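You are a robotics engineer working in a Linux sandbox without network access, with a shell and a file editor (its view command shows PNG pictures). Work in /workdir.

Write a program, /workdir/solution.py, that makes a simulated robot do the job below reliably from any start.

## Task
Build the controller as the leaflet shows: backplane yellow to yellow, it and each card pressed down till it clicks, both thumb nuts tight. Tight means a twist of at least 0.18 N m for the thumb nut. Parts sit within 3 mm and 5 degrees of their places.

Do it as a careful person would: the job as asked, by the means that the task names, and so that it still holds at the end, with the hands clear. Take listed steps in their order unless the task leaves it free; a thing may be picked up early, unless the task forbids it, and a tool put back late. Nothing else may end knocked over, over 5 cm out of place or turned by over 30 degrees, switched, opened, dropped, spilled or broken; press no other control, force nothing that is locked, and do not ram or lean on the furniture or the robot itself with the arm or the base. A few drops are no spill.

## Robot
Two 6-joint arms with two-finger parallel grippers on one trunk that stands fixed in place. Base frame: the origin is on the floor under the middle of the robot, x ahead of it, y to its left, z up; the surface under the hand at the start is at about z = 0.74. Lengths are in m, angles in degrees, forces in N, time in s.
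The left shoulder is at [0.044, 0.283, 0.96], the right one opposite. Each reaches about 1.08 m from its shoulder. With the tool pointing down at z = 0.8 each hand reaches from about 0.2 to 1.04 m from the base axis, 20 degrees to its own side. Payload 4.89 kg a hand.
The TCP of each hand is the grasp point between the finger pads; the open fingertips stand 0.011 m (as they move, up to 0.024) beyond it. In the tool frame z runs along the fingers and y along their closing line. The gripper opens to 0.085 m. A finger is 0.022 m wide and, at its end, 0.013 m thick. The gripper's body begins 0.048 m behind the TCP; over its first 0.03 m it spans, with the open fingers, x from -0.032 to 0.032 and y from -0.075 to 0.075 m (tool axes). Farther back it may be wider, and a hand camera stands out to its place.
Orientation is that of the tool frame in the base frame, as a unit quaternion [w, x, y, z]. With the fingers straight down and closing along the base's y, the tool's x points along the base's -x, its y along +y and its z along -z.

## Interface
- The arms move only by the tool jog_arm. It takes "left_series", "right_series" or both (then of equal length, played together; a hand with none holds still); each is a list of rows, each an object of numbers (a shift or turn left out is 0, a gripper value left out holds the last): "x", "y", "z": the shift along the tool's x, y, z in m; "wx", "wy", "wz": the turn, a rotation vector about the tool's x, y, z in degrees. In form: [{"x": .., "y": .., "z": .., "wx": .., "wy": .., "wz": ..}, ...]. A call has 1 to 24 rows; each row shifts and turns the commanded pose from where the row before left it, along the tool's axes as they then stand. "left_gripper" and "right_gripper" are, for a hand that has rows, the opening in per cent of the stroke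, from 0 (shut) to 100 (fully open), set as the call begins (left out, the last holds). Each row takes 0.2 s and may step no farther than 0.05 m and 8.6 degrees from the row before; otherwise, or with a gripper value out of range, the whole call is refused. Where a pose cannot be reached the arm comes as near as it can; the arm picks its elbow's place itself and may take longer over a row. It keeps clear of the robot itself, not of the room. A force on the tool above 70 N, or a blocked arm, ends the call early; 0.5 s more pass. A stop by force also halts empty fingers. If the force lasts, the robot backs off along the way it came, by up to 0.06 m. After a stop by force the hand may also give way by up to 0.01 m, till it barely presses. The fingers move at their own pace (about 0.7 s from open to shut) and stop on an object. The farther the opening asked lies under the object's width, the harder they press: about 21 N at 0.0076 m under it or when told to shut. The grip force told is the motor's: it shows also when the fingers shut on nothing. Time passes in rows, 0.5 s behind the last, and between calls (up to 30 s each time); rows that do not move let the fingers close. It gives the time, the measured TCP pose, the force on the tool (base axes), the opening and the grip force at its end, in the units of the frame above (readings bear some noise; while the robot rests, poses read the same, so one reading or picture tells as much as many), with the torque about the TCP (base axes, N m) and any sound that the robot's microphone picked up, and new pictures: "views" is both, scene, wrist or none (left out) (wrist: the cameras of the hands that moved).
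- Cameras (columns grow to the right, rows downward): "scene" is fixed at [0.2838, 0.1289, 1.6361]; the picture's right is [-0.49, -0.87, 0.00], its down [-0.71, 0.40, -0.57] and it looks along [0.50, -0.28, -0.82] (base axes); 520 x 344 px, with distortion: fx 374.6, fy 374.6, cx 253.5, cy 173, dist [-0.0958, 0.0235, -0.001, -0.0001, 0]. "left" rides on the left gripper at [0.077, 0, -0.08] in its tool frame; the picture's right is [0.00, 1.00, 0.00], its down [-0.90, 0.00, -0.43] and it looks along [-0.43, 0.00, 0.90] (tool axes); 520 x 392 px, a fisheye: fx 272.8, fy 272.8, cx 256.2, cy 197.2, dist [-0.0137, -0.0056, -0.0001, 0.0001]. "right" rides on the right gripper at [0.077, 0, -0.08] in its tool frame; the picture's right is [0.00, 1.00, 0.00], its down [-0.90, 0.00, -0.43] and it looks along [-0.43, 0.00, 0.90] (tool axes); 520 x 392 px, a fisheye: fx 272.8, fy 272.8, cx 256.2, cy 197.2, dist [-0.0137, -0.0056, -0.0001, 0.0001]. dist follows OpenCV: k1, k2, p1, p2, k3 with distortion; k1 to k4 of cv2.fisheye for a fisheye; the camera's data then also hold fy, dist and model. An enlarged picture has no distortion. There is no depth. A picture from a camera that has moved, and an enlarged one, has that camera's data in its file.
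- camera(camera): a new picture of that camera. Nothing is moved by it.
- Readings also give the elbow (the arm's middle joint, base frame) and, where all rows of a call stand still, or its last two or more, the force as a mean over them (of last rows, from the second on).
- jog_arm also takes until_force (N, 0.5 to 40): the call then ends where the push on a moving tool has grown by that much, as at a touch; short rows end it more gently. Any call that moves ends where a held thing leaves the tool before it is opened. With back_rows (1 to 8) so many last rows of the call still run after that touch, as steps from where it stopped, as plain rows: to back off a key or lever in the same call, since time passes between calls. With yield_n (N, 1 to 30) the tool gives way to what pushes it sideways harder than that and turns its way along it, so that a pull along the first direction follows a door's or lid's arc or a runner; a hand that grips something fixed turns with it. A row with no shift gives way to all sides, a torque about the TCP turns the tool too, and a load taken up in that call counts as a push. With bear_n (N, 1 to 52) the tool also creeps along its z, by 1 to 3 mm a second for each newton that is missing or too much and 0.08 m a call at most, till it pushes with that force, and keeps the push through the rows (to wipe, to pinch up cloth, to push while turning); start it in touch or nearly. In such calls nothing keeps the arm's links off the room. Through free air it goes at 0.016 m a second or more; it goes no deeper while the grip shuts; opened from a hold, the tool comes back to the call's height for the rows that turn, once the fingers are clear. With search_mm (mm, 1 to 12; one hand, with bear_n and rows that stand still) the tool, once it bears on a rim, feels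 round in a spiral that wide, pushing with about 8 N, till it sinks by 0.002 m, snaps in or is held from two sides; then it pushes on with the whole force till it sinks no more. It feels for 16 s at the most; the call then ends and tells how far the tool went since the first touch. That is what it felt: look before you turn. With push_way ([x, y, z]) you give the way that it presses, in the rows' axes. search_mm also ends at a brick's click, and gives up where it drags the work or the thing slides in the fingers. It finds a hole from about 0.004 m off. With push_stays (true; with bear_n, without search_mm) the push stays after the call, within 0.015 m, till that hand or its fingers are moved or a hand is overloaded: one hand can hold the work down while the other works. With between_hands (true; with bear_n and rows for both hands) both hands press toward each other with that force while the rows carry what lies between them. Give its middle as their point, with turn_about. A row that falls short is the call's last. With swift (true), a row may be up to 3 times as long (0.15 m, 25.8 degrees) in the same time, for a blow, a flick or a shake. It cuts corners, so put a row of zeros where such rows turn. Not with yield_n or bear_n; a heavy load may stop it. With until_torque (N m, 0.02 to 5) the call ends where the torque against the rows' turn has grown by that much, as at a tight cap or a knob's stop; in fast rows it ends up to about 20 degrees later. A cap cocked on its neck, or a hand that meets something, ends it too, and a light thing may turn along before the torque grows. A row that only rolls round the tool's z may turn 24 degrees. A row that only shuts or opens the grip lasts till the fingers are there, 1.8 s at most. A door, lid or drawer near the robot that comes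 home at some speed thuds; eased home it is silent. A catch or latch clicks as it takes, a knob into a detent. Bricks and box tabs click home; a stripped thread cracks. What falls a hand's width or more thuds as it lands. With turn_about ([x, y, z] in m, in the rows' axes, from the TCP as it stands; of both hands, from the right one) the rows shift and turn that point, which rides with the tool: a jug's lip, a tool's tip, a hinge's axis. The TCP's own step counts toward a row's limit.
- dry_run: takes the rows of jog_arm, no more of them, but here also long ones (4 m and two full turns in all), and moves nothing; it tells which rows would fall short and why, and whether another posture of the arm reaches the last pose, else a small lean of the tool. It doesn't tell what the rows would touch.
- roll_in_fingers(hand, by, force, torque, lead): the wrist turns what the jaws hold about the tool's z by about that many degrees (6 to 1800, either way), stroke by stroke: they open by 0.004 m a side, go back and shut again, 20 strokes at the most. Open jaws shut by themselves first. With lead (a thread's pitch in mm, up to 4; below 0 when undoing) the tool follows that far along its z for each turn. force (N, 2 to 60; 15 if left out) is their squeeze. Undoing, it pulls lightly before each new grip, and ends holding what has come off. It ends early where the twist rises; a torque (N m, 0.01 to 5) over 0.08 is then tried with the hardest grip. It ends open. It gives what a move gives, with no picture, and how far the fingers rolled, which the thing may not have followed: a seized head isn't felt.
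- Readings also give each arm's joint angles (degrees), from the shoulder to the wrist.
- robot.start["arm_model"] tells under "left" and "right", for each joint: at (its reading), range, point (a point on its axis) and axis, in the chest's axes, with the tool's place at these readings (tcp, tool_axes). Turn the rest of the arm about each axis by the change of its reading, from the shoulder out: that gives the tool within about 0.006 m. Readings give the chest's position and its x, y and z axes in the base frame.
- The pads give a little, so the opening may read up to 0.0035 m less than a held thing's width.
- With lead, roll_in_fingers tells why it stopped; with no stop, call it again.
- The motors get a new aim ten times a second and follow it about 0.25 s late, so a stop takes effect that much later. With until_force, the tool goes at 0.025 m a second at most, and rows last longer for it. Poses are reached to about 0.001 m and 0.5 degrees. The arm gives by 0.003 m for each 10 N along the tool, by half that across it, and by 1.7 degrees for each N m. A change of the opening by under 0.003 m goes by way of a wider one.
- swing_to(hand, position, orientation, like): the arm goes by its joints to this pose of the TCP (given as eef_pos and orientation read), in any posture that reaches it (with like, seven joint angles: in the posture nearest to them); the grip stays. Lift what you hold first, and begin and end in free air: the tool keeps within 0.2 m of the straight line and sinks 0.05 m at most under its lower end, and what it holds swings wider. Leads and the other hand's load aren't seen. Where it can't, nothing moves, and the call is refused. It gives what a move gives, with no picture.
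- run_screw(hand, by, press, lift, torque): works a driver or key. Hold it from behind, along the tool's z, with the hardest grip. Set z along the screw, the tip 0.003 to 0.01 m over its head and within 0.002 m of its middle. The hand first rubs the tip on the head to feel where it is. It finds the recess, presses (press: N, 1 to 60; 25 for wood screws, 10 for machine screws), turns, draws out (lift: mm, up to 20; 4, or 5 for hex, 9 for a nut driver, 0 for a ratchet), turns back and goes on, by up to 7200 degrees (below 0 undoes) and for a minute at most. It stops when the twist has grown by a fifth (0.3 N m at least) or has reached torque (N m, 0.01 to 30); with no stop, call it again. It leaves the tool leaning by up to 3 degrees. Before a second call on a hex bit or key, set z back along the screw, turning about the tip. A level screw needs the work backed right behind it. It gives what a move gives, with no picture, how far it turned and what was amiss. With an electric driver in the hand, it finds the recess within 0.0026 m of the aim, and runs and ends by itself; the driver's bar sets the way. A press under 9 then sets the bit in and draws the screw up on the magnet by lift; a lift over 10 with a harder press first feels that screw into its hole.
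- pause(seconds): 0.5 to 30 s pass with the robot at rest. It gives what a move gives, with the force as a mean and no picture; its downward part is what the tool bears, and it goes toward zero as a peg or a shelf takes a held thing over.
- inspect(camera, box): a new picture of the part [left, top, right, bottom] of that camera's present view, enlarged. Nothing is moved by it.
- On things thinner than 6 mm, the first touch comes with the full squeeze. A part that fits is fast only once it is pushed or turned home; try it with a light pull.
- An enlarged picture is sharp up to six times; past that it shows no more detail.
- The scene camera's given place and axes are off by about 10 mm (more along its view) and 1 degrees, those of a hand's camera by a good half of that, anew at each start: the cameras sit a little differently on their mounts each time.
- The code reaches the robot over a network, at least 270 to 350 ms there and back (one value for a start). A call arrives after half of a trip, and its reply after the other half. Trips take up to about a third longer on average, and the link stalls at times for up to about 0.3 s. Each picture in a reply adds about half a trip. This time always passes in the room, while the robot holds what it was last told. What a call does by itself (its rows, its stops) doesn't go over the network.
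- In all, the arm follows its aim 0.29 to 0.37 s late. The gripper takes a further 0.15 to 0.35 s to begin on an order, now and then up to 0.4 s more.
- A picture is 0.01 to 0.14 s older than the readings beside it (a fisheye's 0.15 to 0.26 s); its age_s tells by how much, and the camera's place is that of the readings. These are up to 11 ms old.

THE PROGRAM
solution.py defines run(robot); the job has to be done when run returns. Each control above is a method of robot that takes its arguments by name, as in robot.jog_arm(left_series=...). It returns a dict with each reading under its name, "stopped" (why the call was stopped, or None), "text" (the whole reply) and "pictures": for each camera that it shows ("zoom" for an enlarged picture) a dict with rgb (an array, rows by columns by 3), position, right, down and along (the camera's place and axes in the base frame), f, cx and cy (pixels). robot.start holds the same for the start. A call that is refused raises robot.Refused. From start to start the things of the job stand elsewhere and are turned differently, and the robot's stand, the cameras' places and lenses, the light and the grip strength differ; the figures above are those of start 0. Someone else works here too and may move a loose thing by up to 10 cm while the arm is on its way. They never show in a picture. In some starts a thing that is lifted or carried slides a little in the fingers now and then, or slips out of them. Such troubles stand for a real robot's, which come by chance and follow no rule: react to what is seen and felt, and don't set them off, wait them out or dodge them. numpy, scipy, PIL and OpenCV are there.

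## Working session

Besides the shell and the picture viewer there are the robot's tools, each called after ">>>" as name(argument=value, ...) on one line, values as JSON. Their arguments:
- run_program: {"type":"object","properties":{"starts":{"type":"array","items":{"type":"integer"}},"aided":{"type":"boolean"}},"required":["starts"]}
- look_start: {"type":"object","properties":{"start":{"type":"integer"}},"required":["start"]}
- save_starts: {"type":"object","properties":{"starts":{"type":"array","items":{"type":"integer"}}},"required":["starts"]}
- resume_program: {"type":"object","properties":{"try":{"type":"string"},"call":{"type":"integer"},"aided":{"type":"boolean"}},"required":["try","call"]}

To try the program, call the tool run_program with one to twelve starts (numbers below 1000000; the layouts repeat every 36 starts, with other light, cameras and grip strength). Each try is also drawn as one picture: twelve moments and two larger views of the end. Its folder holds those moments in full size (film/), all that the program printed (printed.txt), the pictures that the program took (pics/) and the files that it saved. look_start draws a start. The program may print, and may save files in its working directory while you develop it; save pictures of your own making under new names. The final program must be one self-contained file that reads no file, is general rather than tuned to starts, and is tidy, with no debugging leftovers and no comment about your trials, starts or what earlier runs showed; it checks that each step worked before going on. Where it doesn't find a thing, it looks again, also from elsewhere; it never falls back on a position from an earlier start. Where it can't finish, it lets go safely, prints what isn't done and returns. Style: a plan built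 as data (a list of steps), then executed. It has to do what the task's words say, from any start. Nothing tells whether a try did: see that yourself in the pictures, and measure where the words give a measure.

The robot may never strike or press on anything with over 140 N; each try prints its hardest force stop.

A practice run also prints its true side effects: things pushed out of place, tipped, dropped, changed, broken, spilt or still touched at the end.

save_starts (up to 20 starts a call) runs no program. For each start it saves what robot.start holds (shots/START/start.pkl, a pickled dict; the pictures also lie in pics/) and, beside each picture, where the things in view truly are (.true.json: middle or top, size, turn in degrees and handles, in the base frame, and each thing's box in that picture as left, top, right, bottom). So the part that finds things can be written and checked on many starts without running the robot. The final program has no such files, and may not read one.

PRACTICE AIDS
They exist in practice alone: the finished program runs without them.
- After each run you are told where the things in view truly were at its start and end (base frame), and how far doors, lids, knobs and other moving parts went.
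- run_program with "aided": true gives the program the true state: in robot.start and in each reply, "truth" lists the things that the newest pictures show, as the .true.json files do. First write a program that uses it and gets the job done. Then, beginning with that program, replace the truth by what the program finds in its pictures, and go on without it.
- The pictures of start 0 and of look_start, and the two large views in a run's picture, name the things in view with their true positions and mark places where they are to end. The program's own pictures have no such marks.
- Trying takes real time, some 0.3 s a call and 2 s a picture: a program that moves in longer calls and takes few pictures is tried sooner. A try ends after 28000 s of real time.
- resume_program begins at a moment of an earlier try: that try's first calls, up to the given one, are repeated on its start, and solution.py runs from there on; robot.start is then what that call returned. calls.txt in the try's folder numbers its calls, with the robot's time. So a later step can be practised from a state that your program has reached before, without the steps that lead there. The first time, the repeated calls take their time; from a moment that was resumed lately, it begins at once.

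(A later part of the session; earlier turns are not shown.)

>>> run_program(starts=[180,181,182,183,184,185,186,187,188,189,190,191], aided=true)

```text
start 180: the program ran to its end; ended at 1216 s after 401 calls; force stops 0; side effects: none; picture: runs/032_start180/film.png
truly, at the start (base frame, m): card cage middle [0.712, -0.15, 0.799], turned 119.0 degrees; fan cassette middle [0.86, -0.405, 0.792], turned -90.0 degrees; air filter middle [0.86, -0.355, 0.792], turned -90.0 degrees; retaining bar middle [0.884, -0.137, 0.745], turned 103.0 degrees; backplane middle [0.705, -0.486, 0.746], turned -53.0 degrees; red plug-in card middle [0.74, 0.129, 0.788], turned -90.0 degrees; blue plug-in card middle [0.74, 0.234, 0.788], turned -90.0 degrees; white plug-in card middle [0.74, 0.064, 0.788], turned -90.0 degrees; green plug-in card middle [0.74, 0.2, 0.788], turned -90.0 degrees; green plug-in card middle [0.74, 0.098, 0.788], turned -90.0 degrees; yellow plug-in card middle [0.74, 0.164, 0.788], turned -90.0 degrees; thumb nut middle [0.907, 0.066, 0.747], turned 131.0 degrees; thumb nut middle [0.994, 0.095, 0.747], turned -70.0 degrees
truly, at the end (base frame, m): card cage middle [0.711, -0.149, 0.799], turned 119.0 degrees; fan cassette middle [0.674, -0.081, 0.795], turned 119.0 degrees; air filter middle [0.662, -0.058, 0.795], turned 119.0 degrees; retaining bar middle [0.711, -0.149, 0.847], turned 118.0 degrees; backplane middle [0.725, -0.174, 0.757], turned 119.0 degrees; red plug-in card middle [0.757, -0.233, 0.799], turned 119.0 degrees; blue plug-in card middle [0.745, -0.211, 0.799], turned 119.0 degrees; white plug-in card middle [0.732, -0.186, 0.799], turned 119.0 degrees; green plug-in card middle [0.705, -0.137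, 0.799], turned 119.0 degrees; green plug-in card middle [0.718, -0.162, 0.799], turned 119.0 degrees; yellow plug-in card middle [0.69, -0.111, 0.799], turned 119.0 degrees; thumb nut middle [0.771, -0.258, 0.859], turned -57.0 degrees; thumb nut middle [0.652, -0.041, 0.859], turned 62.0 degrees
The controller is built.

start 181: the program ran to its end; ended at 1286 s after 437 calls; force stops 0; side effects: none; picture: runs/032_start181/film.png
truly, at the start (base frame, m): card cage middle [0.762, -0.164, 0.799], turned -80.0 degrees; fan cassette middle [0.91, -0.405, 0.792], turned -90.0 degrees; air filter middle [0.91, -0.355, 0.792], turned -90.0 degrees; retaining bar middle [0.935, -0.029, 0.745], turned -87.0 degrees; backplane middle [0.797, -0.515, 0.746], turned 153.0 degrees; red plug-in card middle [0.79, 0.129, 0.788], turned -90.0 degrees; blue plug-in card middle [0.79, 0.234, 0.788], turned -90.0 degrees; white plug-in card middle [0.79, 0.064, 0.788], turned -90.0 degrees; green plug-in card middle [0.79, 0.2, 0.788], turned -90.0 degrees; green plug-in card middle [0.79, 0.098, 0.788], turned -90.0 degrees; yellow plug-in card middle [0.79, 0.164, 0.788], turned -90.0 degrees; thumb nut middle [1.009, 0.116, 0.747], turned 30.0 degrees; thumb nut middle [0.947, 0.183, 0.747], turned -48.0 degrees
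truly, at the end (base frame, m): card cage middle [0.762, -0.165, 0.799], turned -81.0 degrees; fan cassette middle [0.774, -0.242, 0.795], turned -81.0 degrees; air filter middle [0.778, -0.268, 0.795], turned -81.0 degrees; retaining bar middle [0.762, -0.164, 0.847], turned 99.0 degrees; backplane middle [0.758, -0.138, 0.757], turned -81.0 degrees; red plug-in card middle [0.747, -0.071, 0.799], turned -81.0 degrees; blue plug-in card middle [0.751, -0.096, 0.799], turned -81.0 degrees; white plug-in card middle [0.756, -0.124, 0.799], turned -81.0 degrees; green plug-in card middle [0.764, -0.179, 0.799], turned -81.0 degrees; green plug-in card middle [0.76, -0.151, 0.799], turned -81.0 degrees; yellow plug-in card middle [0.769, -0.209, 0.799], turned -81.0 degrees; thumb nut middle [0.781, -0.288, 0.859], turned 164.0 degrees; thumb nut middle [0.743, -0.043, 0.859], turned 81.0 degrees
The controller is built.

start 182: the program ran to its end; ended at 1530 s after 544 calls; force stops 0; side effects: none; picture: runs/032_start182/film.png
truly, at the start (base frame, m): card cage middle [0.923, -0.123, 0.799], turned 163.0 degrees; fan cassette middle [0.96, -0.355, 0.792], turned -90.0 degrees; air filter middle [0.96, -0.305, 0.792], turned -90.0 degrees; retaining bar middle [0.729, -0.056, 0.745], turned 91.0 degrees; backplane middle [0.85, -0.498, 0.746], turned -86.0 degrees; red plug-in card middle [0.84, 0.179, 0.788], turned -90.0 degrees; blue plug-in card middle [0.84, 0.284, 0.788], turned -90.0 degrees; white plug-in card middle [0.84, 0.114, 0.788], turned -90.0 degrees; green plug-in card middle [0.84, 0.25, 0.788], turned -90.0 degrees; green plug-in card middle [0.84, 0.148, 0.788], turned -90.0 degrees; yellow plug-in card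 middle [0.84, 0.214, 0.788], turned -90.0 degrees; thumb nut middle [0.944, 0.054, 0.747], turned -31.0 degrees; thumb nut middle [0.753, 0.265, 0.747], turned 88.0 degrees
truly, at the end (base frame, m): card cage middle [0.82, -0.246, 0.799], turned -143.0 degrees; fan cassette middle [0.758, -0.293, 0.795], turned -143.0 degrees; air filter middle [0.737, -0.308, 0.795], turned -143.0 degrees; retaining bar middle [0.819, -0.245, 0.847], turned -142.0 degrees; backplane middle [0.842, -0.229, 0.757], turned -142.0 degrees; red plug-in card middle [0.895, -0.188, 0.799], turned -143.0 degrees; blue plug-in card middle [0.875, -0.203, 0.799], turned -142.0 degrees; white plug-in card middle [0.853, -0.22, 0.799], turned -143.0 degrees; green plug-in card middle [0.809, -0.254, 0.799], turned -143.0 degrees; green plug-in card middle [0.831, -0.237, 0.799], turned -143.0 degrees; yellow plug-in card middle [0.784, -0.273, 0.799], turned -143.0 degrees; thumb nut middle [0.721, -0.321, 0.859], turned 102.0 degrees; thumb nut middle [0.918, -0.17, 0.859], turned -82.0 degrees
Trouble: the cage lay elsewhere.
Trouble: the cage lay elsewhere.
The controller is built.

start 183: the program ran to its end; ended at 1521 s after 532 calls; force stops 0; side effects: none; picture: runs/032_start183/film.png
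truly, at the start (base frame, m): card cage middle [0.894, -0.214, 0.799], turned -93.0 degrees; fan cassette middle [0.91, -0.505, 0.792], turned -90.0 degrees; air filter middle [0.91, -0.455, 0.792], turned -90.0 degrees; retaining bar middle [0.741, -0.222, 0.745], turned 107.0 degrees; backplane middle [0.758, -0.489, 0.746], turned -81.0 degrees; red plug-in card middle [0.79, 0.029, 0.788], turned -90.0 degrees; blue plug-in card middle [0.79, 0.134, 0.788], turned -90.0 degrees; white plug-in card middle [0.79, -0.036, 0.788], turned -90.0 degrees; green plug-in card middle [0.79, 0.1, 0.788], turned -90.0 degrees; green plug-in card middle [0.79, -0.002, 0.788], turned -90.0 degrees; yellow plug-in card middle [0.79, 0.064, 0.788], turned -90.0 degrees; thumb nut middle [0.905, 0.122, 0.747], turned -175.0 degrees; thumb nut middle [0.933, 0.195, 0.747], turned -121.0 degrees
truly, at the end (base frame, m): card cage middle [0.873, -0.214, 0.799], turned -93.0 degrees; fan cassette middle [0.869, -0.292, 0.795], turned -93.0 degrees; air filter middle [0.867, -0.318, 0.795], turned -93.0 degrees; retaining bar middle [0.873, -0.214, 0.847], turned -93.0 degrees; backplane middle [0.874, -0.186, 0.757], turned -93.0 degrees; red plug-in card middle [0.878, -0.119, 0.799], turned -93.0 degrees; blue plug-in card middle [0.877, -0.144, 0.799], turned -93.0 degrees; white plug-in card middle [0.875, -0.172, 0.799], turned -93.0 degrees; green plug-in card middle [0.874, -0.2, 0.799], turned -93.0 degrees; green plug-in card middle [0.872, -0.228, 0.799], turned -93.0 degrees; yellow plug-in card middle [0.87, -0.259, 0.799], turned -93.0 degrees; thumb nut middle [0.879, -0.091, 0.859], turned -36.0 degrees; thumb nut middle [0.866, -0.338, 0.859], turned 31.0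 degrees; short blue capsule middle [0.784, 0.75, 0.825], turned 180.0 degrees
Trouble: the part slipped out of the fingers.
Trouble: the part slipped out of the fingers.
The controller is built.

start 184: the program ran to its end; ended at 1798 s after 630 calls; force stops 0; side effects: none; picture: runs/032_start184/film.png
truly, at the start (base frame, m): card cage middle [0.698, -0.232, 0.799], turned 98.0 degrees; fan cassette middle [0.86, -0.455, 0.792], turned -90.0 degrees; air filter middle [0.86, -0.405, 0.792], turned -90.0 degrees; retaining bar middle [0.86, -0.141, 0.745], turned -113.0 degrees; backplane middle [0.683, -0.543, 0.746], turned -31.0 degrees; red plug-in card middle [0.74, 0.079, 0.788], turned -90.0 degrees; blue plug-in card middle [0.74, 0.184, 0.788], turned -90.0 degrees; white plug-in card middle [0.74, 0.014, 0.788], turned -90.0 degrees; green plug-in card middle [0.74, 0.15, 0.788], turned -90.0 degrees; green plug-in card middle [0.74, 0.048, 0.788], turned -90.0 degrees; yellow plug-in card middle [0.74, 0.114, 0.788], turned -90.0 degrees; thumb nut middle [1.009, -0.069, 0.747], turned -154.0 degrees; thumb nut middle [1.006, -0.242, 0.747], turned 142.0 degrees
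truly, at the end (base frame, m): card cage middle [0.697, -0.233, 0.799], turned 98.0 degrees; fan cassette middle [0.686, -0.156, 0.795], turned 98.0 degrees; air filter middle [0.682, -0.13, 0.795], turned -82.0 degrees; retaining bar middle [0.698, -0.232, 0.847], turned 98.0 degrees; backplane middle [0.701, -0.261, 0.757], turned 98.0 degrees; red plug-in card middle [0.711, -0.327, 0.799], turned 99.0 degrees; blue plug-in card middle [0.707, -0.302, 0.799], turned 98.0 degrees; white plug-in card middle [0.703, -0.274, 0.799], turned 98.0 degrees; green plug-in card middle [0.699, -0.247, 0.799], turned 98.0 degrees; green plug-in card middle [0.695, -0.219, 0.799], turned 98.0 degrees; yellow plug-in card middle [0.691, -0.189, 0.799], turned 98.0 degrees; thumb nut middle [0.715, -0.355, 0.859], turned -133.0 degrees; thumb nut middle [0.679, -0.11, 0.859], turned -51.0 degrees
Trouble: the part slipped out of the fingers.
Trouble: the air filter is not in its seat.
Trouble: the part slipped out of the fingers.
Trouble: the fingers missed the retaining bar.
The controller is built.

start 185: the program ran to its end; ended at 1228 s after 408 calls; force stops 0; side effects: none; picture: runs/032_start185/film.png
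truly, at the start (base frame, m): card cage middle [0.726, -0.148, 0.799], turned -102.0 degrees; fan cassette middle [0.86, -0.405, 0.792], turned -90.0 degrees; air filter middle [0.86, -0.355, 0.792], turned -90.0 degrees; retaining bar middle [0.893, -0.1, 0.745], turned 96.0 degrees; backplane middle [0.697, -0.446, 0.746], turned -64.0 degrees; red plug-in card middle [0.74, 0.129, 0.788], turned -90.0 degrees; blue plug-in card middle [0.74, 0.234, 0.788], turned -90.0 degrees; white plug-in card middle [0.74, 0.064, 0.788], turned -90.0 degrees; green plug-in card middle [0.74, 0.2, 0.788], turned -90.0 degrees; green plug-in card middle [0.74, 0.098, 0.788], turned -90.0 degrees; yellow plug-in card middle [0.74, 0.164, 0.788], turned -90.0 degrees; thumb nut middle [0.939, 0.246, 0.747], turned -172.0 degrees; thumb nut middle [0.901, -0.279, 0.747], turned 177.0 degrees
truly, at the end (base frame, m): card cage middle [0.726, -0.148, 0.799], turned -103.0 degrees; fan cassette middle [0.709, -0.224, 0.795], turned -103.0 degrees; air filter middle [0.703, -0.249, 0.795], turned -102.0 degrees; retaining bar middle [0.724, -0.149, 0.847], turned 77.0 degrees; backplane middle [0.732, -0.121, 0.757], turned -102.0 degrees; red plug-in card middle [0.746, -0.055, 0.799], turned -103.0 degrees; blue plug-in card middle [0.741, -0.08, 0.799], turned -102.0 degrees; white plug-in card middle [0.735, -0.107, 0.799], turned -103.0 degrees; green plug-in card middle [0.723, -0.162, 0.799], turned -102.0 degrees; green plug-in card middle [0.729, -0.135, 0.799], turned -103.0 degrees; yellow plug-in card middle [0.716, -0.192, 0.799], turned -103.0 degrees; thumb nut middle [0.752, -0.027, 0.859], turned -38.0 degrees; thumb nut middle [0.699, -0.269, 0.859], turned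 -38.0 degrees
The controller is built.

start 186: the program ran to its end; ended at 1144 s after 405 calls; force stops 0; side effects: none; picture: runs/032_start186/film.png
truly, at the start (base frame, m): card cage middle [0.774, -0.271, 0.799], turned -90.0 degrees; fan cassette middle [0.86, -0.555, 0.792], turned -90.0 degrees; air filter middle [0.86, -0.505, 0.792], turned -90.0 degrees; retaining bar middle [0.931, -0.31, 0.745], turned 114.0 degrees; backplane middle [0.695, -0.54, 0.746], turned 113.0 degrees; red plug-in card middle [0.74, -0.021, 0.788], turned -90.0 degrees; blue plug-in card middle [0.74, 0.084, 0.788], turned -90.0 degrees; white plug-in card middle [0.74, -0.086, 0.788], turned -90.0 degrees; green plug-in card middle [0.74, 0.05, 0.788], turned -90.0 degrees; green plug-in card middle [0.74, -0.052, 0.788], turned -90.0 degrees; yellow plug-in card middle [0.74, 0.014, 0.788], turned -90.0 degrees; thumb nut middle [0.643, -0.013, 0.747], turned 0.0 degrees; thumb nut middle [0.908, -0.114, 0.747], turned -80.0 degrees
truly, at the end (base frame, m): card cage middle [0.771, -0.27, 0.799], turned -90.0 degrees; fan cassette middle [0.771, -0.348, 0.795], turned -90.0 degrees; air filter middle [0.771, -0.374, 0.795], turned -91.0 degrees; retaining bar middle [0.771, -0.271, 0.847], turned -90.0 degrees; backplane middle [0.772, -0.242, 0.757], turned -90.0 degrees; red plug-in card middle [0.772, -0.175, 0.799], turned -90.0 degrees; blue plug-in card middle [0.772, -0.2, 0.799], turned -90.0 degrees; white plug-in card middle [0.772, -0.228, 0.799], turned -90.0 degrees; green plug-in card middle [0.772, -0.256, 0.799], turned -90.0 degrees; green plug-in card middle [0.771, -0.284, 0.799], turned -90.0 degrees; yellow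 plug-in card middle [0.771, -0.315, 0.799], turned -90.0 degrees; thumb nut middle [0.772, -0.146, 0.859], turned 141.0 degrees; thumb nut middle [0.771, -0.394, 0.859], turned 46.0 degrees; short blue capsule middle [0.734, 0.7, 0.825], turned -180.0 degrees
The controller is built.

start 187: the program ran to its end; ended at 1447 s after 508 calls; force stops 0; side effects: none; picture: runs/032_start187/film.png
truly, at the start (base frame, m): card cage middle [0.843, -0.166, 0.799], turned 11.0 degrees; fan cassette middle [0.86, -0.355, 0.792], turned -90.0 degrees; air filter middle [0.86, -0.305, 0.792], turned -90.0 degrees; retaining bar middle [0.936, 0.166, 0.745], turned 100.0 degrees; backplane middle [0.747, -0.492, 0.746], turned -89.0 degrees; red plug-in card middle [0.74, 0.179, 0.788], turned -90.0 degrees; blue plug-in card middle [0.74, 0.284, 0.788], turned -90.0 degrees; white plug-in card middle [0.74, 0.114, 0.788], turned -90.0 degrees; green plug-in card middle [0.74, 0.25, 0.788], turned -90.0 degrees; green plug-in card middle [0.74, 0.148, 0.788], turned -90.0 degrees; yellow plug-in card middle [0.74, 0.214, 0.788], turned -90.0 degrees; thumb nut middle [0.758, 0.042, 0.747], turned -109.0 degrees; thumb nut middle [0.652, 0.037, 0.747], turned -133.0 degrees
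truly, at the end (base frame, m): card cage middle [0.784, -0.164, 0.799], turned 12.0 degrees; fan cassette middle [0.86, -0.148, 0.795], turned 12.0 degrees; air filter middle [0.886, -0.143, 0.795], turned 12.0 degrees; retaining bar middle [0.784, -0.165, 0.847], turned -168.0 degrees; backplane middle [0.756, -0.17, 0.757], turned 12.0 degrees; red plug-in card middle [0.691, -0.184, 0.799], turned 12.0 degrees; blue plug-in card middle [0.715, -0.178, 0.799], turned 12.0 degrees; white plug-in card middle [0.743, -0.173, 0.799], turned 12.0 degrees; green plug-in card middle [0.797, -0.161, 0.799], turned 12.0 degrees; green plug-in card middle [0.77, -0.167, 0.799], turned 12.0 degrees; yellow plug-in card middle [0.827, -0.155, 0.799], turned 12.0 degrees; thumb nut middle [0.905, -0.139, 0.859], turned 36.0 degrees; thumb nut middle [0.662, -0.19, 0.859], turned 12.0 degrees
The controller is built.

start 188: the program ran to its end; ended at 1589 s after 548 calls; force stops 0; side effects: none; picture: runs/032_start188/film.png
truly, at the start (base frame, m): card cage middle [0.906, -0.193, 0.799], turned -176.0 degrees; fan cassette middle [0.91, -0.455, 0.792], turned -90.0 degrees; air filter middle [0.91, -0.405, 0.792], turned -90.0 degrees; retaining bar middle [0.692, -0.21, 0.745], turned -101.0 degrees; backplane middle [0.735, -0.441, 0.746], turned -158.0 degrees; red plug-in card middle [0.79, 0.079, 0.788], turned -90.0 degrees; blue plug-in card middle [0.79, 0.184, 0.788], turned -90.0 degrees; white plug-in card middle [0.79, 0.014, 0.788], turned -90.0 degrees; green plug-in card middle [0.79, 0.15, 0.788], turned -90.0 degrees; green plug-in card middle [0.79, 0.048, 0.788], turned -90.0 degrees; yellow plug-in card middle [0.79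, 0.114, 0.788], turned -90.0 degrees; thumb nut middle [0.683, 0.166, 0.747], turned -151.0 degrees; thumb nut middle [0.903, 0.257, 0.747], turned -73.0 degrees
truly, at the end (base frame, m): card cage middle [0.795, -0.232, 0.799], turned -178.0 degrees; fan cassette middle [0.717, -0.235, 0.795], turned 2.0 degrees; air filter middle [0.69, -0.235, 0.795], turned -178.0 degrees; retaining bar middle [0.795, -0.232, 0.847], turned -178.0 degrees; backplane middle [0.823, -0.231, 0.757], turned -178.0 degrees; red plug-in card middle [0.89, -0.229, 0.799], turned -178.0 degrees; blue plug-in card middle [0.865, -0.229, 0.799], turned -178.0 degrees; white plug-in card middle [0.837, -0.23, 0.799], turned -178.0 degrees; green plug-in card middle [0.809, -0.231, 0.799], turned -178.0 degrees; green plug-in card middle [0.781, -0.232, 0.799], turned -178.0 degrees; yellow plug-in card middle [0.75, -0.233, 0.799], turned -178.0 degrees; thumb nut middle [0.919, -0.228, 0.859], turned -36.0 degrees; thumb nut middle [0.671, -0.236, 0.859], turned 63.0 degrees
Trouble: the part slipped out of the fingers.
Trouble: the part slipped out of the fingers.
Trouble: the part slipped out of the fingers.
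The controller is built.

start 189: the program ran to its end; ended at 1369 s after 475 calls; force stops 0; side effects: none; picture: runs/032_start189/film.png
truly, at the start (base frame, m): card cage middle [0.822, -0.288, 0.799], turned -84.0 degrees; fan cassette middle [0.96, -0.555, 0.792], turned -90.0 degrees; air filter middle [0.96, -0.505, 0.792], turned -90.0 degrees; retaining bar middle [0.966, -0.218, 0.745], turned -75.0 degrees; backplane middle [0.824, -0.678, 0.746], turned -14.0 degrees; red plug-in card middle [0.84, -0.021, 0.788], turned -90.0 degrees; blue plug-in card middle [0.84, 0.084, 0.788], turned -90.0 degrees; white plug-in card middle [0.84, -0.086, 0.788], turned -90.0 degrees; green plug-in card middle [0.84, 0.05, 0.788], turned -90.0 degrees; green plug-in card middle [0.84, -0.052, 0.788], turned -90.0 degrees; yellow plug-in card middle [0.84, 0.014, 0.788], turned -90.0 degrees; thumb nut middle [0.734, 0.04, 0.747], turned -47.0 degrees; thumb nut middle [0.836, 0.16, 0.747], turned 114.0 degrees
truly, at the end (base frame, m): card cage middle [0.822, -0.287, 0.799], turned -83.0 degrees; fan cassette middle [0.832, -0.365, 0.795], turned 97.0 degrees; air filter middle [0.835, -0.39, 0.795], turned -83.0 degrees; retaining bar middle [0.822, -0.288, 0.847], turned 97.0 degrees; backplane middle [0.819, -0.259, 0.757], turned -83.0 degrees; red plug-in card middle [0.811, -0.193, 0.799], turned -83.0 degrees; blue plug-in card middle [0.814, -0.218, 0.799], turned -83.0 degrees; white plug-in card middle [0.817, -0.246, 0.799], turned -83.0 degrees; green plug-in card middle [0.821, -0.273, 0.799], turned -83.0 degrees; green plug-in card middle [0.824, -0.301, 0.799], turned -83.0 degrees; yellow plug-in card middle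 [0.828, -0.331, 0.799], turned -83.0 degrees; thumb nut middle [0.807, -0.164, 0.859], turned 110.0 degrees; thumb nut middle [0.838, -0.41, 0.859], turned -137.0 degrees; short blue capsule middle [0.834, 0.7, 0.825], turned 180.0 degrees
Trouble: the fan cassette is not in its seat.
The controller is built.

start 190: the program ran to its end; ended at 1995 s after 725 calls; force stops 0; side effects: none; picture: runs/032_start190/film.png
truly, at the start (base frame, m): card cage middle [0.842, -0.106, 0.799], turned -90.0 degrees; fan cassette middle [0.96, -0.405, 0.792], turned -90.0 degrees; air filter middle [0.96, -0.355, 0.792], turned -90.0 degrees; retaining bar middle [1.028, -0.2, 0.745], turned -68.0 degrees; backplane middle [0.849, -0.522, 0.746], turned 9.0 degrees; red plug-in card middle [0.84, 0.129, 0.788], turned -90.0 degrees; blue plug-in card middle [0.84, 0.234, 0.788], turned -90.0 degrees; white plug-in card middle [0.84, 0.064, 0.788], turned -90.0 degrees; green plug-in card middle [0.84, 0.2, 0.788], turned -90.0 degrees; green plug-in card middle [0.84, 0.098, 0.788], turned -90.0 degrees; yellow plug-in card middle [0.84, 0.164, 0.788], turned -90.0 degrees; thumb nut middle [0.966, 0.165, 0.747], turned -54.0 degrees; thumb nut middle [0.733, 0.171, 0.747], turned -70.0 degrees
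truly, at the end (base frame, m): card cage middle [0.785, -0.193, 0.799], turned -86.0 degrees; fan cassette middle [0.79, -0.271, 0.795], turned -85.0 degrees; air filter middle [0.793, -0.297, 0.795], turned -86.0 degrees; retaining bar middle [0.785, -0.194, 0.847], turned 95.0 degrees; backplane middle [0.783, -0.165, 0.757], turned -86.0 degrees; red plug-in card middle [0.777, -0.099, 0.799], turned -86.0 degrees; blue plug-in card middle [0.779, -0.124, 0.799], turned -86.0 degrees; white plug-in card middle [0.781, -0.151, 0.799], turned -86.0 degrees; green plug-in card middle [0.786, -0.207, 0.799], turned -86.0 degrees; green plug-in card middle [0.784, -0.179, 0.799], turned -86.0 degrees; yellow plug-in card middle [0.788, -0.238, 0.799], turned -85.0 degrees; thumb nut middle [0.775, -0.07, 0.859], turned -164.0 degrees; thumb nut middle [0.794, -0.317, 0.859], turned -70.0 degrees
Trouble: the part slipped out of the fingers.
Trouble: the thumb nut doesn't go in.
Trouble: the part slipped out of the fingers.
Trouble: the part slipped out of the fingers.
The controller is built.

start 191: the program ran to its end; ended at 1241 s after 397 calls; force stops 0; side effects: none; picture: runs/032_start191/film.png
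truly, at the start (base frame, m): card cage middle [0.698, -0.215, 0.799], turned -83.0 degrees; fan cassette middle [0.86, -0.505, 0.792], turned -90.0 degrees; air filter middle [0.86, -0.455, 0.792], turned -90.0 degrees; retaining bar middle [0.899, -0.293, 0.745], turned 116.0 degrees; backplane middle [0.657, -0.475, 0.746], turned 85.0 degrees; red plug-in card middle [0.74, 0.029, 0.788], turned -90.0 degrees; blue plug-in card middle [0.74, 0.134, 0.788], turned -90.0 degrees; white plug-in card middle [0.74, -0.036, 0.788], turned -90.0 degrees; green plug-in card middle [0.74, 0.1, 0.788], turned -90.0 degrees; green plug-in card middle [0.74, -0.002, 0.788], turned -90.0 degrees; yellow plug-in card middle [0.74, 0.064, 0.788], turned -90.0 degrees; thumb nut middle [0.857, 0.191, 0.747], turned 159.0 degrees; thumb nut middle [0.878, -0.095, 0.747], turned -123.0 degrees
truly, at the end (base frame, m): card cage middle [0.698, -0.214, 0.799], turned -84.0 degrees; fan cassette middle [0.707, -0.291, 0.795], turned -84.0 degrees; air filter middle [0.709, -0.317, 0.795], turned -84.0 degrees; retaining bar middle [0.698, -0.215, 0.847], turned 96.0 degrees; backplane middle [0.695, -0.186, 0.757], turned -84.0 degrees; red plug-in card middle [0.688, -0.12, 0.799], turned -84.0 degrees; blue plug-in card middle [0.691, -0.145, 0.799], turned -84.0 degrees; white plug-in card middle [0.694, -0.172, 0.799], turned -84.0 degrees; green plug-in card middle [0.697, -0.2, 0.799], turned -84.0 degrees; green plug-in card middle [0.7, -0.228, 0.799], turned -84.0 degrees; yellow plug-in card middle [0.703, -0.258, 0.799], turned -84.0 degrees; thumb nut middle [0.685, -0.091, 0.859], turned -74.0 degrees; thumb nut middle [0.712, -0.337, 0.859], turned 7.0 degrees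; short blue capsule middle [0.734, 0.75, 0.825], turned -180.0 degrees
Trouble: the backplane lay elsewhere.
Trouble: the part slipped out of the fingers.
The controller is built.
```

```bash
cd /workdir && cat dev/sum.py; python3 dev/sum.py 032 | cut -c1-220 | head -150
```

```text
import sys,glob,re
# sum.py runprefix [pattern]
for f in sorted(glob.glob(f'/workdir/runs/{sys.argv[1]}*/log.txt'),key=lambda f:int(re.search(r'start(\d+)',f).group(1))):
    out=[];L=open(f).read().split('\n');full=len(sys.argv)>2
    for l in L:
        m=re.match(r'\[(\d+) (\d+)s v(-?\d+)\] (.*)',l)
        if not m:
            if 'Error' in l: out.append(l)
            continue
        c,t,v,x=m.groups();x=x.strip()
        sh=lambda s:s.replace(' card','').replace('thumb ','').replace('retaining ','').replace(' cassette','').replace('air ','')
        if x.startswith('== install'): out.append(sh(re.match(r'== install (.*?) (left|right)',x).group(1))[:3]+('*' if 'rescue' in x else ''))
        elif x.startswith('== none'): out.append('NONE')
        elif x.startswith('=='): out.append(sh('-'.join(re.match(r'== (\w+) (.*?) (left|right)',x).groups()[:2])))
        elif x.startswith('DROP'): out.append(f'\n   DROP@v{v}')
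        elif x.startswith('confirm'):
            k=re.search(r'(True|False) .* tilt (\d+) holder (.*?) (?:err \[(.*?)\] yaw (\S+) tilt (\d+))? ?\d+s',x);e=k.group(4)
            e=f' e{sum(float(a)**2 for a in e.split())**.5:.0f} t{k.group(2)}/{k.group(6)}' if e else ' e?'
            out.append(f"<v{v} {'ok' if k.group(1)=='True' else 'no'}{e}{'' if k.group(3)=='None' else ' '+k.group(3).split()[-1]}>")
        elif x.startswith('>> Trouble'): out.append('['+sh(x[12:-1]).replace('the part slipped out of the fingers','slip').replace('the ','')[:45]+']')
        elif x.startswith(('>> Stopped','>> The con','CAPPED','CAUGHT','WINDOW')): out.append(x+f' {t}s')
        elif x.startswith('>> Not'): out.append(x[:60])
        elif x.startswith('strays'): out.append('strays')
        elif 'pop' in x: out.append('POP')
        elif x.startswith('down at') and float(x.split()[-1])>20: out.append('^')
    print(f.split('/')[-2],' '.join(out))
032_start180 lay-nut lay-nut bac red blu whi gre gre yel fil fan bar nut nut >> The controller is built. 1216s
032_start181 lay-nut lay-nut bac red blu whi gre gre yel fil fan bar nut nut >> The controller is built. 1286s
032_start182 lay-bar drag-cage [cage lay elsewhere] drag-cage [cage lay elsewhere] lay-nut lay-nut bac red blu whi gre POP gre yel fil fan bar nut nut >> The controller is built. 1530s
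032_start183 drag-cage lay-nut lay-nut bac red blu whi [slip] <v35 ok e3 t0/2 rack> whi gre gre yel fil fan bar nut nut [slip] <v73 ok e1 t0/0> nut >> The controller is built. 1521s
032_start184 lay-nut lay-nut bac red blu whi [slip] <v32 ok e1 t0/2 rack> whi gre gre yel fil ^ ^ ^ [filter is not in its seat] <v59 ok e1 t39/40> fil* fan ^ bar [slip] <v79 ok e2 t6/0> bar* [fingers missed bar] <v90 ok 
032_start185 bac red blu whi gre gre yel fil fan bar nut nut >> The controller is built. 1228s
032_start186 bac red blu whi gre gre yel fil fan bar nut nut >> The controller is built. 1144s
032_start187 drag-cage bac red blu whi gre gre ^ POP yel ^ fil fan bar nut nut >> The controller is built. 1447s
032_start188 lay-bar [slip] <v17 ok e1 t0/0> lay-bar [slip] <v29 ok e3 t14/0> lay-bar drag-cage drag-cage lay-nut bac red ^ blu whi gre gre yel fil ^ fan [slip] <v79 ok e3 t0/0 stand> fan bar nut nut >> The controller is
032_start189 lay-bar lay-nut bac red blu whi gre gre yel fil fan [fan is not in its seat] <v49 ok e2 t0/0> fan* bar nut nut >> The controller is built. 1369s
032_start190 drag-cage drag-cage drag-cage rake-bar lay-bar [slip] <v29 ok e0 t0/0> lay-nut lay-bar bac red blu whi gre gre yel POP fil fan bar nut nut [nut doesn't go in] lay-nut nut [slip] <v92 ok e1 t0/0> nut [slip] <
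032_start191 bac [backplane lay elsewhere] bac [slip] <v21 ok e1 t0/0> bac red blu whi gre gre yel fil fan bar nut nut >> The controller is built. 1241s
```

```bash
cd /workdir && grep -n -A45 "== install air filter" runs/032_start184/log.txt | cut -c1-200 | head -120
```

```text
135:[296 723s v44] == install air filter right lean 0 w 8 from [ 859. -405.  745.] yaw -90 tilt 0 to [ 684. -130.  748.] yaw 98 tilt 0 (0s)
136-[300 732s v45]   fit cassette stand  [-0.3  0.9  0.   0.  -0.  -0.2] sup 0.85 col 0.85 err [  0.3  25.1 -32.5] yaw -0.1 tilt 0
137-[303 738s v46]   fit air filter  [-0.5  0.2  0.4  0.  -0.   0. ] sup 0.94 col 0.83 err [0.5 0.6 0.1] yaw -0.1 tilt 0
138-[306 746s v46]   grip 0 Ft [-0.7 -0.8  0.7] M [-5.  0. -0.] w 7.9
139-[310 756s v47]   fit cage  [-0.3  0.3  0.   0.  -0.   0. ] sup 0.92 col 0.00 err [0.6 0.1 0.3] yaw 0.4 tilt 0
140-[313 766s v48]   fit cage  [-0.3  0.4  0.   0.  -0.  -0.1] sup 0.89 col 0.00 err [ 0.2 -0.2  0.3] yaw 0.3 tilt 0
141-[313 766s v48]   fit air filter HELD [ 0.   0.6 -5.9 -0.  -0.  -0.1] sup 0.61 col 0.96 err [-1.3 -1.  -1.1] yaw -0.7 tilt 5
142-[315 774s v48]   touch 2.7 short F [-1.2  0.4  0.6]
143-[318 779s v48]   ease False Ft [ 1.8  1.1 -7.6] M [-3.4 -4.5 -2. ] w 7.9
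144-[318 779s v48]   down at 48.9
145-[321 782s v49]   fit cage  [ 0.3 -0.1  0.   0.  -0.  -0.1] sup 0.91 col 0.00 err [0.3 0.1 0.3] yaw 0.2 tilt 0
146-[321 782s v49]   fit air filter HELD [ 0.  0. -6. -0. -0. -0.] sup 0.78 col 0.95 err [-1.8 -0.3 -7.3] yaw -0.7 tilt 5
147-[324 791s v49]   touch 23.4 short F [-0.3  0.6  1.4]
148-[328 798s v49]   ease False Ft [ 0.5 -0.3 -5.1] M [-0.8 -8.2  1. ] w 7.9
149-[328 798s v49]   down at 40.8
150-[329 801s v49]   grip 12 Ft [-0.2  0.2  0.1] M [-2.  -0.3  2. ] w 12.4
151-[332 806s v49]   touch 23.5 short F [ 0.4 -0.6  0.8]
152-[333 808s v49]   touch 37.9 short F [ 0.7 -1.3  1. ]
153-[338 817s v49]   ease False Ft [ 1.9 -0.2 -9.6] M [-3.7 -2.6 -0. ] w 0.0
154-[338 817s v49]   down at 33.5
155-[339 819s v49] >> Trouble: the air filter is not in its seat.
156-[350 834s v54]     ranked [(1.2, 40), (1.2, 40), (1.14, 140), (0.86, 18), (0.84, 141)] 11s
157-[350 834s v54]     ranked [(1.21, 40), (1.2, 40), (1.2, 40), (1.2, 40), (1.2, 40)] 10s
158-[350 834s v54]   guesses air filter at [ 683.4 -130.   790. ]: ['[ 710. -126.  783.] yaw 98 tilt 40', '[ 659. -133.  844.] yaw -82 tilt 140'] 43s
159-[360 880s v59]     ranked [(1.08, 39), (1.08, 39), (1.07, 39), (1.07, 39), (0.96, 40)] 7s
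160-[360 880s v59]   confirm air filter True [ 709. -126.  784.] yaw -82 tilt 39 holder None err [-0.  -0.6 -0.3] yaw 0.3 tilt 40 7s
161:[360 880s v59] == install air filter left lean 39 w 47 from [ 709. -126.  784.] yaw -82 tilt 39 to [ 683. -130.  748.] yaw 98 tilt 0 (1s) rescue
162-[367 909s v60]   grip 0 Ft [0.1 0.7 0.3] M [ 2.3 -1.3 -1.1] w 48.1
163-[372 921s v61]   fit cage  [ 1.2  0.3  0.  -0.  -0.   0. ] sup 0.88 col 0.00 err [-0.   1.2  0.3] yaw 0.3 tilt 0
164-[375 931s v62]   fit cage  [ 0.  -0.   0.  -0.  -0.  -0.1] sup 0.86 col 0.00 err [-0.   1.2  0.3] yaw 0.3 tilt 0
165-[375 931s v62]   fit air filter HELD [ 1.   0.1 -0.4  0.1  0.  -0. ] sup 0.94 col 0.92 err [-0.2  0.3 -1.7] yaw 0.3 tilt 0
166-[379 940s v62]   down at 18.1
167-[380 942s v62]   grip 56 Ft [ 0.5 -0.3 -1. ] M [-3.8 -1.6 -2. ] w 56.0
168-[385 952s v62]   touch 6.5 short F [-0.3 -0.1  0.1]
169-[391 963s v62]   ease False Ft [-2.2  0.7 -7.9] M [-5.5  1.3 -2.5] w 0.0
170-[391 963s v62]   down at -0.2
171-[392 965s v62]   pressed air filter latched 7
172-[392 965s v62] == install fan cassette right lean 0 w 12 from [ 860. -455.  745.] yaw -90 tilt 0 to [ 687. -155.  748.] yaw 98 tilt 0 (0s)
173-[397 979s v63]   fit cassette stand  [ 1.   0.5  0.   0.   0.  -0. ] sup 0.87 col 0.67 err [  0.8  24.1 -32.5] yaw -0.1 tilt 0
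174-[400 985s v64]   fit fan cassette  [-0.  -1.5  0.   0.   0.  -0. ] sup 0.91 col 1.00 err [-0.8 -0.9 -0.3] yaw -0.2 tilt 0
175-[403 993s v64]   grip 0 Ft [-0.3  0.3 -0.1] M [ 3. -0.  0.] w 11.9
176-[407 1003s v65]   fit cage  [-0.5  0.4  0.   0.  -0.   0. ] sup 0.89 col 0.00 err [-0.3  0.6  0.3] yaw 0.3 tilt 0
177-[410 1012s v66]   fit cage  [-0.8 -0.5  0.1  0.  -0.   0.1] sup 0.78 col 0.00 err [ 0.3 -0.2  0.3] yaw 0.3 tilt 0
178-[410 1012s v66]   fit fan cassette HELD [ 0.  -1.3 -0.3  0.  -0.   0. ] sup 0.73 col 1.00 err [-3.1 -0.9  1.2] yaw 0.3 tilt 0
179-[412 1018s v66]   touch 8.3 short F [ 0.2 -0.3  0.6]
180-[416 1025s v66]   ease False Ft [ 1.3 -0.7 -6.9] M [ -3.  -20.7  -1. ] w 11.9
181-[416 1025s v66]   down at 53.5
182-[419 1028s v67]   fit cage  [-0.7 -0.2  0.   0.  -0.  -0. ] sup 0.87 col 0.00 err [ 0.6 -0.8  0.3] yaw 0.3 tilt 0
183-[419 1028s v67]   fit fan cassette HELD [-0.  -0.1 -0.2  0.  -0.  -0. ] sup 0.75 col 1.00 err [-1.9 -1.   1.5] yaw 0.3 tilt 0
184-[421 1035s v67]   touch 4.6 short F [-1.6  1.4 -0.7]
185-[427 1046s v67]   ease True Ft [ 0.  -0.3  1.2] M [-0.6 -3.1 -1. ] w 11.9
186-[430 1050s v67]   down at 18.0
187-[431 1052s v67]   grip 16 Ft [-0.8 -0.   0.3] M [-0.1  1.   1. ] w 16.5
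188-[436 1063s v67]   touch 6.6 short F [0.5 0.6 0.5]
189-[441 1072s v67]   ease False Ft [ 1.8  1.6 -9.3] M [-9.4  8.7  1. ] w 0.0
190-[441 1072s v67]   down at 1.1
191-[442 1073s v67]   pressed fan cassette latched 7
192-[442 1073s v67] == install retaining bar right lean 0 w 18 from [ 860. -141.  740.] yaw 67 tilt 0 to [ 699. -234.  842.] yaw -82 tilt 0 (0s)
193-[445 1078s v68]   fit retaining bar  [-0.4 -2.  -0.   0.   0.  -0.1] sup 0.92 col 0.98 err [ 1.2 -0.9 -0.2] yaw -0.5 tilt 0
194-[449 1088s v69]   fit retaining bar  [-0.1  1.3 -0.  -0.  -0.   0. ] sup 0.90 col 0.89 err [-0.  -0.5 -0.2] yaw -0.5 tilt 0
195-[452 1096s v69]   grip 0 Ft [-0.   0.4 -0.5] M [ 1.4 23.4 -5. ] w 18.0
196-[453 1098s v69] >> Trouble: the part slipped out of the fingers.
197-[454 1099s v69]   grip 28 Ft [ 0.4 -0.3  0.1] M [-0.2  4.5  1. ] w 28.0
198-[465 1117s v74]     ranked [(1.09, 7), (1.09, 9), (1.08, 8), (1.08, 9), (1.08, 172)] 9s
199-[465 1117s v74]     ranked [(1.07, 8), (1.07, 8), (1.07, 172), (1.07, 172), (1.07, 172)] 15s
200-[465 1117s v74]   guesses retaining bar at [ 861.4 -140.2  790. ]: ['[ 863. -142.  735.] yaw 66 tilt 7', '[ 854. -128.  797.] yaw 60 tilt 30', '[ 857. -134.  776.] yaw 62 tilt 23'] 58s
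201-[476 1164s v79]     ranked [(1.16, 174), (1.16, 6), (1.16, 6), (1.16, 174), (1.13, 10)] 4s
202-[476 1164s v79]   confirm retaining bar True [ 861. -142.  742.] yaw 66 tilt 6 holder None err [-0.6 -0.8  1.6] yaw 0.5 tilt 0 4s
203-[476 1164s v79] == install retaining bar right lean 6 w 18 from [ 861. -142.  742.] yaw 66 tilt 6 to [ 698. -233.  842.] yaw 98 tilt 0 (0s) rescue
204-[482 1186s v80]   touch 5.2 short F [-0.6  0.2  1.3]
205-[483 1187s v80]   touch 5.2 short F [-0.8  0.2  0.8]
206-[484 1189s v80]   touch 5.3 short F [0.  0.1 1. ]
```

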